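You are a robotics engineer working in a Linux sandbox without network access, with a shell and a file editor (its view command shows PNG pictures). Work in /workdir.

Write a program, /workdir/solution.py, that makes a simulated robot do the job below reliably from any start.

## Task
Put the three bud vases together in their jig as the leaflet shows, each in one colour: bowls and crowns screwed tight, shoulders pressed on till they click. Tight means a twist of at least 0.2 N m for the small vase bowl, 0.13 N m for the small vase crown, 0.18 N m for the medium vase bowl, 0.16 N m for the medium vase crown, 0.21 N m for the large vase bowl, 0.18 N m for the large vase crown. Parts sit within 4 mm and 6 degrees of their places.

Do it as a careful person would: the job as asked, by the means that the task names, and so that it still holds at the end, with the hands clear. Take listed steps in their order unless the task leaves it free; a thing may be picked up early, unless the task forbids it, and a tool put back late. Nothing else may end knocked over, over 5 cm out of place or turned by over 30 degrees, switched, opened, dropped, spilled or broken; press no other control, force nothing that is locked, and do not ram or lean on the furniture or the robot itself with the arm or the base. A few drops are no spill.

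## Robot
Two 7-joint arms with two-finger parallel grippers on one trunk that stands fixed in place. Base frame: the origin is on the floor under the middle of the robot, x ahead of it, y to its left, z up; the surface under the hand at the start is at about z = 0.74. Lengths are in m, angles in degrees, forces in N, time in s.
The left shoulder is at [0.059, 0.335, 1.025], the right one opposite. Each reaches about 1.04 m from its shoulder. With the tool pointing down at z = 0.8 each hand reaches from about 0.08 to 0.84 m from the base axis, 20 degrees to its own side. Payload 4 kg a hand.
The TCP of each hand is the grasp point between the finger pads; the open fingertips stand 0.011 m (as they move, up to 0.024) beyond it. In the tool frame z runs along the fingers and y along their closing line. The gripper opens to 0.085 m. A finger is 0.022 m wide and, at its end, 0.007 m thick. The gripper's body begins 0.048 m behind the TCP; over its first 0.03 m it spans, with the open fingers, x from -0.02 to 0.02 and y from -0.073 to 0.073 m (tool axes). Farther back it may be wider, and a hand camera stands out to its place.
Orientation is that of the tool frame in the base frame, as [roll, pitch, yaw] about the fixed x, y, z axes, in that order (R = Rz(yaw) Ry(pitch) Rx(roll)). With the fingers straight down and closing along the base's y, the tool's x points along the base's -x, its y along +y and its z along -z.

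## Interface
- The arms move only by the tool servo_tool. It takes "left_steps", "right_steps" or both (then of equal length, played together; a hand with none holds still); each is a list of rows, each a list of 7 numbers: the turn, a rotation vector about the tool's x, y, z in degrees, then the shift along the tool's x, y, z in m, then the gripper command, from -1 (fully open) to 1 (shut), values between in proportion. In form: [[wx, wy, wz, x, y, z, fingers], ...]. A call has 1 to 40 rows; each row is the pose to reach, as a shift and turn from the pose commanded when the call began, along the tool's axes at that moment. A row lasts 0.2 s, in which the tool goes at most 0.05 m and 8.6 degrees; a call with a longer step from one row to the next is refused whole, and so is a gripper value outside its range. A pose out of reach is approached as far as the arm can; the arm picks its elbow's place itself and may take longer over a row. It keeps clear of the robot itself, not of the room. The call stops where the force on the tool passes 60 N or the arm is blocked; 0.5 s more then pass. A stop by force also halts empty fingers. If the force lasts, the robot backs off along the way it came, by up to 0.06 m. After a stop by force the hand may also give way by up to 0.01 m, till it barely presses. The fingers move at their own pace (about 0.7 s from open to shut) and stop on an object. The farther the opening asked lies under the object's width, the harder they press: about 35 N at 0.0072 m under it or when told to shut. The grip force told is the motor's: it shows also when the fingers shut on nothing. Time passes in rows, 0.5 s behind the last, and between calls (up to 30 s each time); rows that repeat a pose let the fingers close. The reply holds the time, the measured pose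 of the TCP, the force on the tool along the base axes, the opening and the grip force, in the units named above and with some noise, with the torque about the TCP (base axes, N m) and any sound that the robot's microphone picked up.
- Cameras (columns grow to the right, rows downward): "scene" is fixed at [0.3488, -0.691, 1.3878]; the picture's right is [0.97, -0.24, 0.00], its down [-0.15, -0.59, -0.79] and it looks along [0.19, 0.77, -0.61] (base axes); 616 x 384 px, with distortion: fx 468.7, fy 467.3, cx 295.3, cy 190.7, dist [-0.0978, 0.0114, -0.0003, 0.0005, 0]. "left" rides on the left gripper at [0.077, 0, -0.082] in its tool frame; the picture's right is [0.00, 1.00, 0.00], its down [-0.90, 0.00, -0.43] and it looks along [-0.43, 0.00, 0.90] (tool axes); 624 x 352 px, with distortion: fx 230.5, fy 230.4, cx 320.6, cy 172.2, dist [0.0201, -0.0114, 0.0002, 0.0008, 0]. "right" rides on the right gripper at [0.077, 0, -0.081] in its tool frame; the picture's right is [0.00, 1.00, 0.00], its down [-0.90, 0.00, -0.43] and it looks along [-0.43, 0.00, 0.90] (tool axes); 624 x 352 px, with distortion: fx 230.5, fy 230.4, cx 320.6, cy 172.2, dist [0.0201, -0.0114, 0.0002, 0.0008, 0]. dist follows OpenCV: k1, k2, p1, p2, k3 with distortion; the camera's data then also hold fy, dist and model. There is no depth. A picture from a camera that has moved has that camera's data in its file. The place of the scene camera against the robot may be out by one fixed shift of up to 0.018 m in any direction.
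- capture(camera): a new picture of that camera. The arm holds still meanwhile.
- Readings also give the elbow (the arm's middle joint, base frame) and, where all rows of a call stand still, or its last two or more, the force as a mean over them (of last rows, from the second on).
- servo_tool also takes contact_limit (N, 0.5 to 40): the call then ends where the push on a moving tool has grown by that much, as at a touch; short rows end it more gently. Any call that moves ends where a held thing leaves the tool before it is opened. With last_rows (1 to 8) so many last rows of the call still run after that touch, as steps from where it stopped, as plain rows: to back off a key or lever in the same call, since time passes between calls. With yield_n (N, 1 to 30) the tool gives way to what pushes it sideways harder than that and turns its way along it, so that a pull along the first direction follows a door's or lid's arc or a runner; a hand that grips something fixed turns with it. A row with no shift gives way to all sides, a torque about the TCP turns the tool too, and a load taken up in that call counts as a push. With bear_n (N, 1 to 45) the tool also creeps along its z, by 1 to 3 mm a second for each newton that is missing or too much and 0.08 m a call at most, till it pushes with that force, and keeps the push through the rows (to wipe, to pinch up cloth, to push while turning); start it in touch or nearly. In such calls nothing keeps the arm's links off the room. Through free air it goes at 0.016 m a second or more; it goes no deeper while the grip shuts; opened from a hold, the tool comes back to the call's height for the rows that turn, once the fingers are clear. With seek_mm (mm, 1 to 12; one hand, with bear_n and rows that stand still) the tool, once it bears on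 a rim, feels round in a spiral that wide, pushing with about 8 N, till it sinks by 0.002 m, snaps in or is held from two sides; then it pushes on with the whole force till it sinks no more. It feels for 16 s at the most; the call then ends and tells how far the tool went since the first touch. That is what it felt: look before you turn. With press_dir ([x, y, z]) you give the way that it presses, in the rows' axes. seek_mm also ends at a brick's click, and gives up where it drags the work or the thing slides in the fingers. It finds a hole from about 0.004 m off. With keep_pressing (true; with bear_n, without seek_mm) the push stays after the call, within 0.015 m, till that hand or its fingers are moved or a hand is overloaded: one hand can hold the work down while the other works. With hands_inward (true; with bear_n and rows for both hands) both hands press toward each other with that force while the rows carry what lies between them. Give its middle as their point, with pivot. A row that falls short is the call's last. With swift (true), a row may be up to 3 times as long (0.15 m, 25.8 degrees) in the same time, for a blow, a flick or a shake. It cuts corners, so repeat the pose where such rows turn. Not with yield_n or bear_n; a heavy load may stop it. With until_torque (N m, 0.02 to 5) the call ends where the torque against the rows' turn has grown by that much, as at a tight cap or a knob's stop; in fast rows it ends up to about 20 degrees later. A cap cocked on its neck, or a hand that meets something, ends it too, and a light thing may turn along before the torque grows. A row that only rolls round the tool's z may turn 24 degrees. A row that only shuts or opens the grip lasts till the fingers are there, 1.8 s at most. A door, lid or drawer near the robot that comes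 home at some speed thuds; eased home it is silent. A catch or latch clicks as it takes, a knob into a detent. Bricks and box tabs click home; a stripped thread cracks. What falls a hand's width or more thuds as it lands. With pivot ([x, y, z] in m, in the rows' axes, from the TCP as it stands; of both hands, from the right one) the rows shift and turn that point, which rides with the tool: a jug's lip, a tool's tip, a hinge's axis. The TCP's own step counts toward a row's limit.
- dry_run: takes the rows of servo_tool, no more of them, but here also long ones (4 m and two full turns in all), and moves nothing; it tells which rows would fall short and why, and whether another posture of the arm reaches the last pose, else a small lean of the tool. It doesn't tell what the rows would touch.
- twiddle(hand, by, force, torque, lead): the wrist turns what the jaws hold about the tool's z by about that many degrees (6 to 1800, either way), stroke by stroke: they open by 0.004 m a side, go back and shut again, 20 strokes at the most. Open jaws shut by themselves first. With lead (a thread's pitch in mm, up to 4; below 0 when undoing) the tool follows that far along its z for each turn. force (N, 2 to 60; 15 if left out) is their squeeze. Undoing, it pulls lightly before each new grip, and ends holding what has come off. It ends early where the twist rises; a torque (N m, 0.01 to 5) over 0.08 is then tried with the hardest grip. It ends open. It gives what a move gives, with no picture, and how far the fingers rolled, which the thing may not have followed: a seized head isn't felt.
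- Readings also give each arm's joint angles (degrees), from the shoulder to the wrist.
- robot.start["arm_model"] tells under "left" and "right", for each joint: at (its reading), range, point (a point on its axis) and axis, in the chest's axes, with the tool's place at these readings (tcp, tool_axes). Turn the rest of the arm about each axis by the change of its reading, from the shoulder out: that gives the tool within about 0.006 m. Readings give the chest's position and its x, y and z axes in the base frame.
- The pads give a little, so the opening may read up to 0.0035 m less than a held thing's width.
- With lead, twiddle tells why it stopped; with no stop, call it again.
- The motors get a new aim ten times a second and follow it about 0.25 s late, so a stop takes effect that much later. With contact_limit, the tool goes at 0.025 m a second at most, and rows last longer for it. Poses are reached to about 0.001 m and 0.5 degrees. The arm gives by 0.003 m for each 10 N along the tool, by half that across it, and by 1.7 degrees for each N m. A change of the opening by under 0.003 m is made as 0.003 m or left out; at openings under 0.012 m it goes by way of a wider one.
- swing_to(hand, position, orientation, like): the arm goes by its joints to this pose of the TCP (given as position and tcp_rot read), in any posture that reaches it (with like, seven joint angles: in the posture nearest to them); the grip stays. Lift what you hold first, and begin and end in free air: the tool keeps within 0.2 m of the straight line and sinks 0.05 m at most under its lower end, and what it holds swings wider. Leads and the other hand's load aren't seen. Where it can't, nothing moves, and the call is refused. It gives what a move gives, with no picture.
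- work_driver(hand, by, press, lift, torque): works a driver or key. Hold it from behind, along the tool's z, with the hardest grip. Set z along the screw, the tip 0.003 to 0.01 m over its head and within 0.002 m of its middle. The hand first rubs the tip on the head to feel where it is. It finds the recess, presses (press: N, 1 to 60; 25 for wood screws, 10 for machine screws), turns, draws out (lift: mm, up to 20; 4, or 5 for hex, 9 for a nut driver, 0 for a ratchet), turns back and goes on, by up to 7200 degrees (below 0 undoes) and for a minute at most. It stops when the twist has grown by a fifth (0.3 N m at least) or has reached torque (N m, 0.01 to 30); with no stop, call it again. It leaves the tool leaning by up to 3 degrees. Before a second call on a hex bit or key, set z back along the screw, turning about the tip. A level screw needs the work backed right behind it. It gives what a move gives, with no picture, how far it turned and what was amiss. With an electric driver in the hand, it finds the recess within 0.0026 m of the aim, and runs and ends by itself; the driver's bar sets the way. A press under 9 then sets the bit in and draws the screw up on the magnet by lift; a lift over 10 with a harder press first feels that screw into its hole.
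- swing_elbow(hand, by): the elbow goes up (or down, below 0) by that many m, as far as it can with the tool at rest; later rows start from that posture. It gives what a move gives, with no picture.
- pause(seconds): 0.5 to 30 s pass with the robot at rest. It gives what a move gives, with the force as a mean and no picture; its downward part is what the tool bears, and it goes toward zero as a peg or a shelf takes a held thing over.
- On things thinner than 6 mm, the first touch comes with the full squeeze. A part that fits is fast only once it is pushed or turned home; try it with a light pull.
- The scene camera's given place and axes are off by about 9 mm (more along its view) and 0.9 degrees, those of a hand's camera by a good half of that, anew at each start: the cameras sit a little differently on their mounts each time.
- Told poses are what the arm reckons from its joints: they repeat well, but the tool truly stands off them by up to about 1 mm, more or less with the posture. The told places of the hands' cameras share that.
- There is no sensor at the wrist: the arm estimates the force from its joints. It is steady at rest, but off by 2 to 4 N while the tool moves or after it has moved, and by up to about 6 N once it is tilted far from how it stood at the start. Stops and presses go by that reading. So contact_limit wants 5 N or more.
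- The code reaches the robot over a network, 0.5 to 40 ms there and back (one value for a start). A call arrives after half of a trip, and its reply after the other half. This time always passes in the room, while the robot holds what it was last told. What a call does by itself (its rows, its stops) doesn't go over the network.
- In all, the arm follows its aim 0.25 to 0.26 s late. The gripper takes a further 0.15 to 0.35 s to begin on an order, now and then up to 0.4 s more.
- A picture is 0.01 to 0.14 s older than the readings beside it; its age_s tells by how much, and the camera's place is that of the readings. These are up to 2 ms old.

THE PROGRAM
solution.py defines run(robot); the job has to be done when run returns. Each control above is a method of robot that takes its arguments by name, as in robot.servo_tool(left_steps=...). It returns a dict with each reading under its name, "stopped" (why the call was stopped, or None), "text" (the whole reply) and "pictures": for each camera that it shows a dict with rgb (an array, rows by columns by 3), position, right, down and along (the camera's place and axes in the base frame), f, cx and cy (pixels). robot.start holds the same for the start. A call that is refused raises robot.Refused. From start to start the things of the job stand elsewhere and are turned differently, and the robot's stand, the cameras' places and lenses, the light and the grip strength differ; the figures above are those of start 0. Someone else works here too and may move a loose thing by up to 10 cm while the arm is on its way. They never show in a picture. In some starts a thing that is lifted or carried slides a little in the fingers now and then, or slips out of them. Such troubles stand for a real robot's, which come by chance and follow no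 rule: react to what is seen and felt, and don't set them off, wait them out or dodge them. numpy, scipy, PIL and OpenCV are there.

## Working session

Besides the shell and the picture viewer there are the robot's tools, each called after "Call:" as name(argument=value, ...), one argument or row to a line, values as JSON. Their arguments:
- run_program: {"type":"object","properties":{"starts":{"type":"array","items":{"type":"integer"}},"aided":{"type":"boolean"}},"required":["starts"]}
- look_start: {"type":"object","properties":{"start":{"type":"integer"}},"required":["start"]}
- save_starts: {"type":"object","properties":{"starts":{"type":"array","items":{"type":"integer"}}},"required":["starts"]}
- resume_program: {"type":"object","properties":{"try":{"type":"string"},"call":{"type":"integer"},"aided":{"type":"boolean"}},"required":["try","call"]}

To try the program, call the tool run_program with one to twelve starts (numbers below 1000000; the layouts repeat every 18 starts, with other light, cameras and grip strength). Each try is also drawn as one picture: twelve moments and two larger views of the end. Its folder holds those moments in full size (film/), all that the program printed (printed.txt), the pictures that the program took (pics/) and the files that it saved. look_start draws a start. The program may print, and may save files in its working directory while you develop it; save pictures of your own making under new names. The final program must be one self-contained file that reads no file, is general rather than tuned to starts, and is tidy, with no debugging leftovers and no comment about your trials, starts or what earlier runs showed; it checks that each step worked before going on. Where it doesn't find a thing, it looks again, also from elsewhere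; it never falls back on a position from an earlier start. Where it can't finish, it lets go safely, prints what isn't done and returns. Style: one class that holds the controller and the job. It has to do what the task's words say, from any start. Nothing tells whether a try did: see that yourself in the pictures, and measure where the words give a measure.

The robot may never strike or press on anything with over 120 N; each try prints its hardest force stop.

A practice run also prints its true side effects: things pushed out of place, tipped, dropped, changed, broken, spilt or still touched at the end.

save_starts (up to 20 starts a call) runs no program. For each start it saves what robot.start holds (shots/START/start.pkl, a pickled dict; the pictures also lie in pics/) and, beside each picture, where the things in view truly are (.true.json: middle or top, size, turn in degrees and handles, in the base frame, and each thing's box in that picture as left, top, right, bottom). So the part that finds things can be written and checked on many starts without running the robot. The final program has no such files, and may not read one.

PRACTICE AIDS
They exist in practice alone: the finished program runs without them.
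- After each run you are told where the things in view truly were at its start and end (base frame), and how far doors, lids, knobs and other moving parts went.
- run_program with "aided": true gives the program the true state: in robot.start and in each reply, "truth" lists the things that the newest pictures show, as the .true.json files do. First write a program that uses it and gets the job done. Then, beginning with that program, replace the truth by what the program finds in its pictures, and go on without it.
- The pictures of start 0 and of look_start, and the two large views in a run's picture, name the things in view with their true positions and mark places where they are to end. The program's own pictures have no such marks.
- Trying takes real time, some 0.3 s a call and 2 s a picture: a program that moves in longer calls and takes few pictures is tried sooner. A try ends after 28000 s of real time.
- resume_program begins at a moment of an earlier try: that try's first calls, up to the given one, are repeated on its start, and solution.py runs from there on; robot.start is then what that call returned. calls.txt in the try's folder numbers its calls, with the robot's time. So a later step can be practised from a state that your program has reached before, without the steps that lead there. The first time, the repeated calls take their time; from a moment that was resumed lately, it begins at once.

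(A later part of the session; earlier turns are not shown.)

View /workdir/v/last.png

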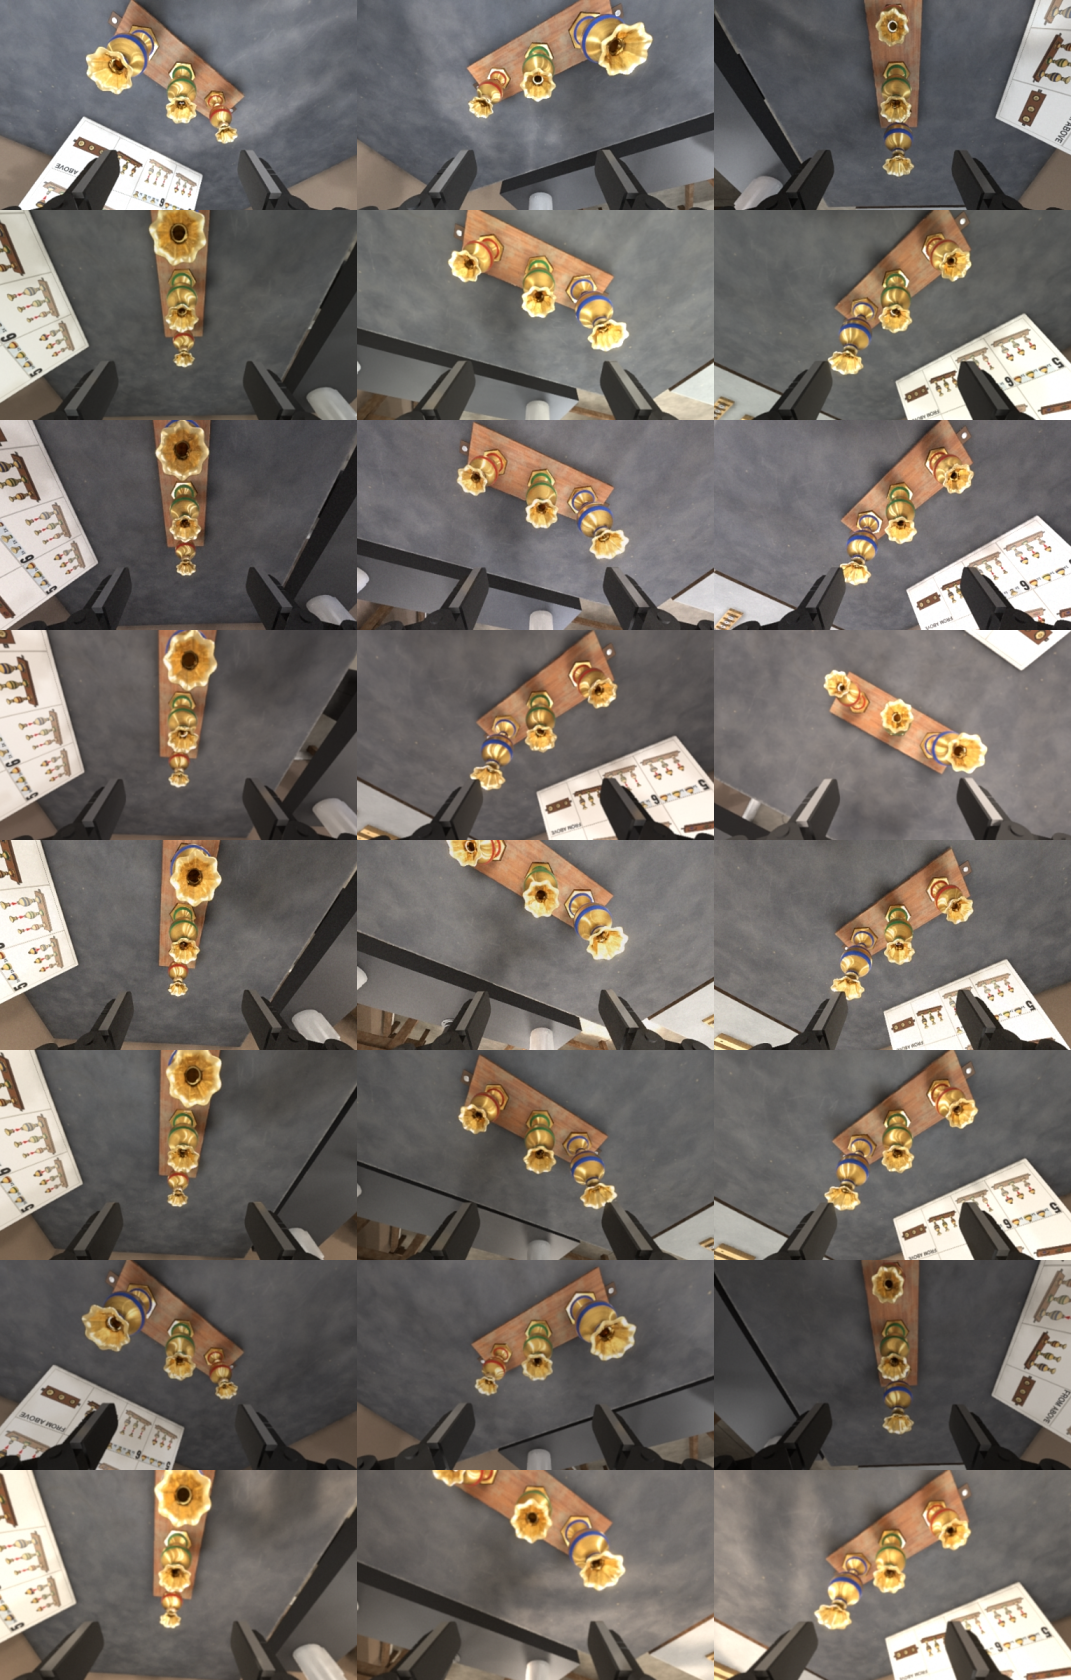

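```bash
cd /workdir && cmp solution.py v/solution_028.py && echo identical && python3 -m py_compile solution.py && echo compiles && wc -l solution.py && grep -n -E "TORTURE|truth|open\(|pickle|imwrite|\.save\(" solution.py; grep -n -E "^(class|def) " solution.py
```

```text
identical
compiles
1497 solution.py
92:def frame(position=(0, 0, 0), turn=(0, 0, 0)):
100:def turn_of(pose):
105:def apply(pose, points):
109:def shifted(pose, shift):
113:def tilt_of(pose):
118:def wrap(angle):
122:def heading(vector):
126:def tool_pose(position, yaw, pitch=0, roll=0):
131:def spun(pose, axis, angle):
136:def yaw_of(tool):
140:def pitch_of(tool):
144:def roll_of(tool):
148:def tip_reach(width):
153:def gripper_boxes(width):
165:def gripper_points(width):
172:def box_points(box, step):
178:def cells(points):
183:def middle(part, pose):
187:def circle(count):
192:def disc(radius):
196:def sample(image, pixels):
201:class VaseAssembler:
1496:def run(robot):
```

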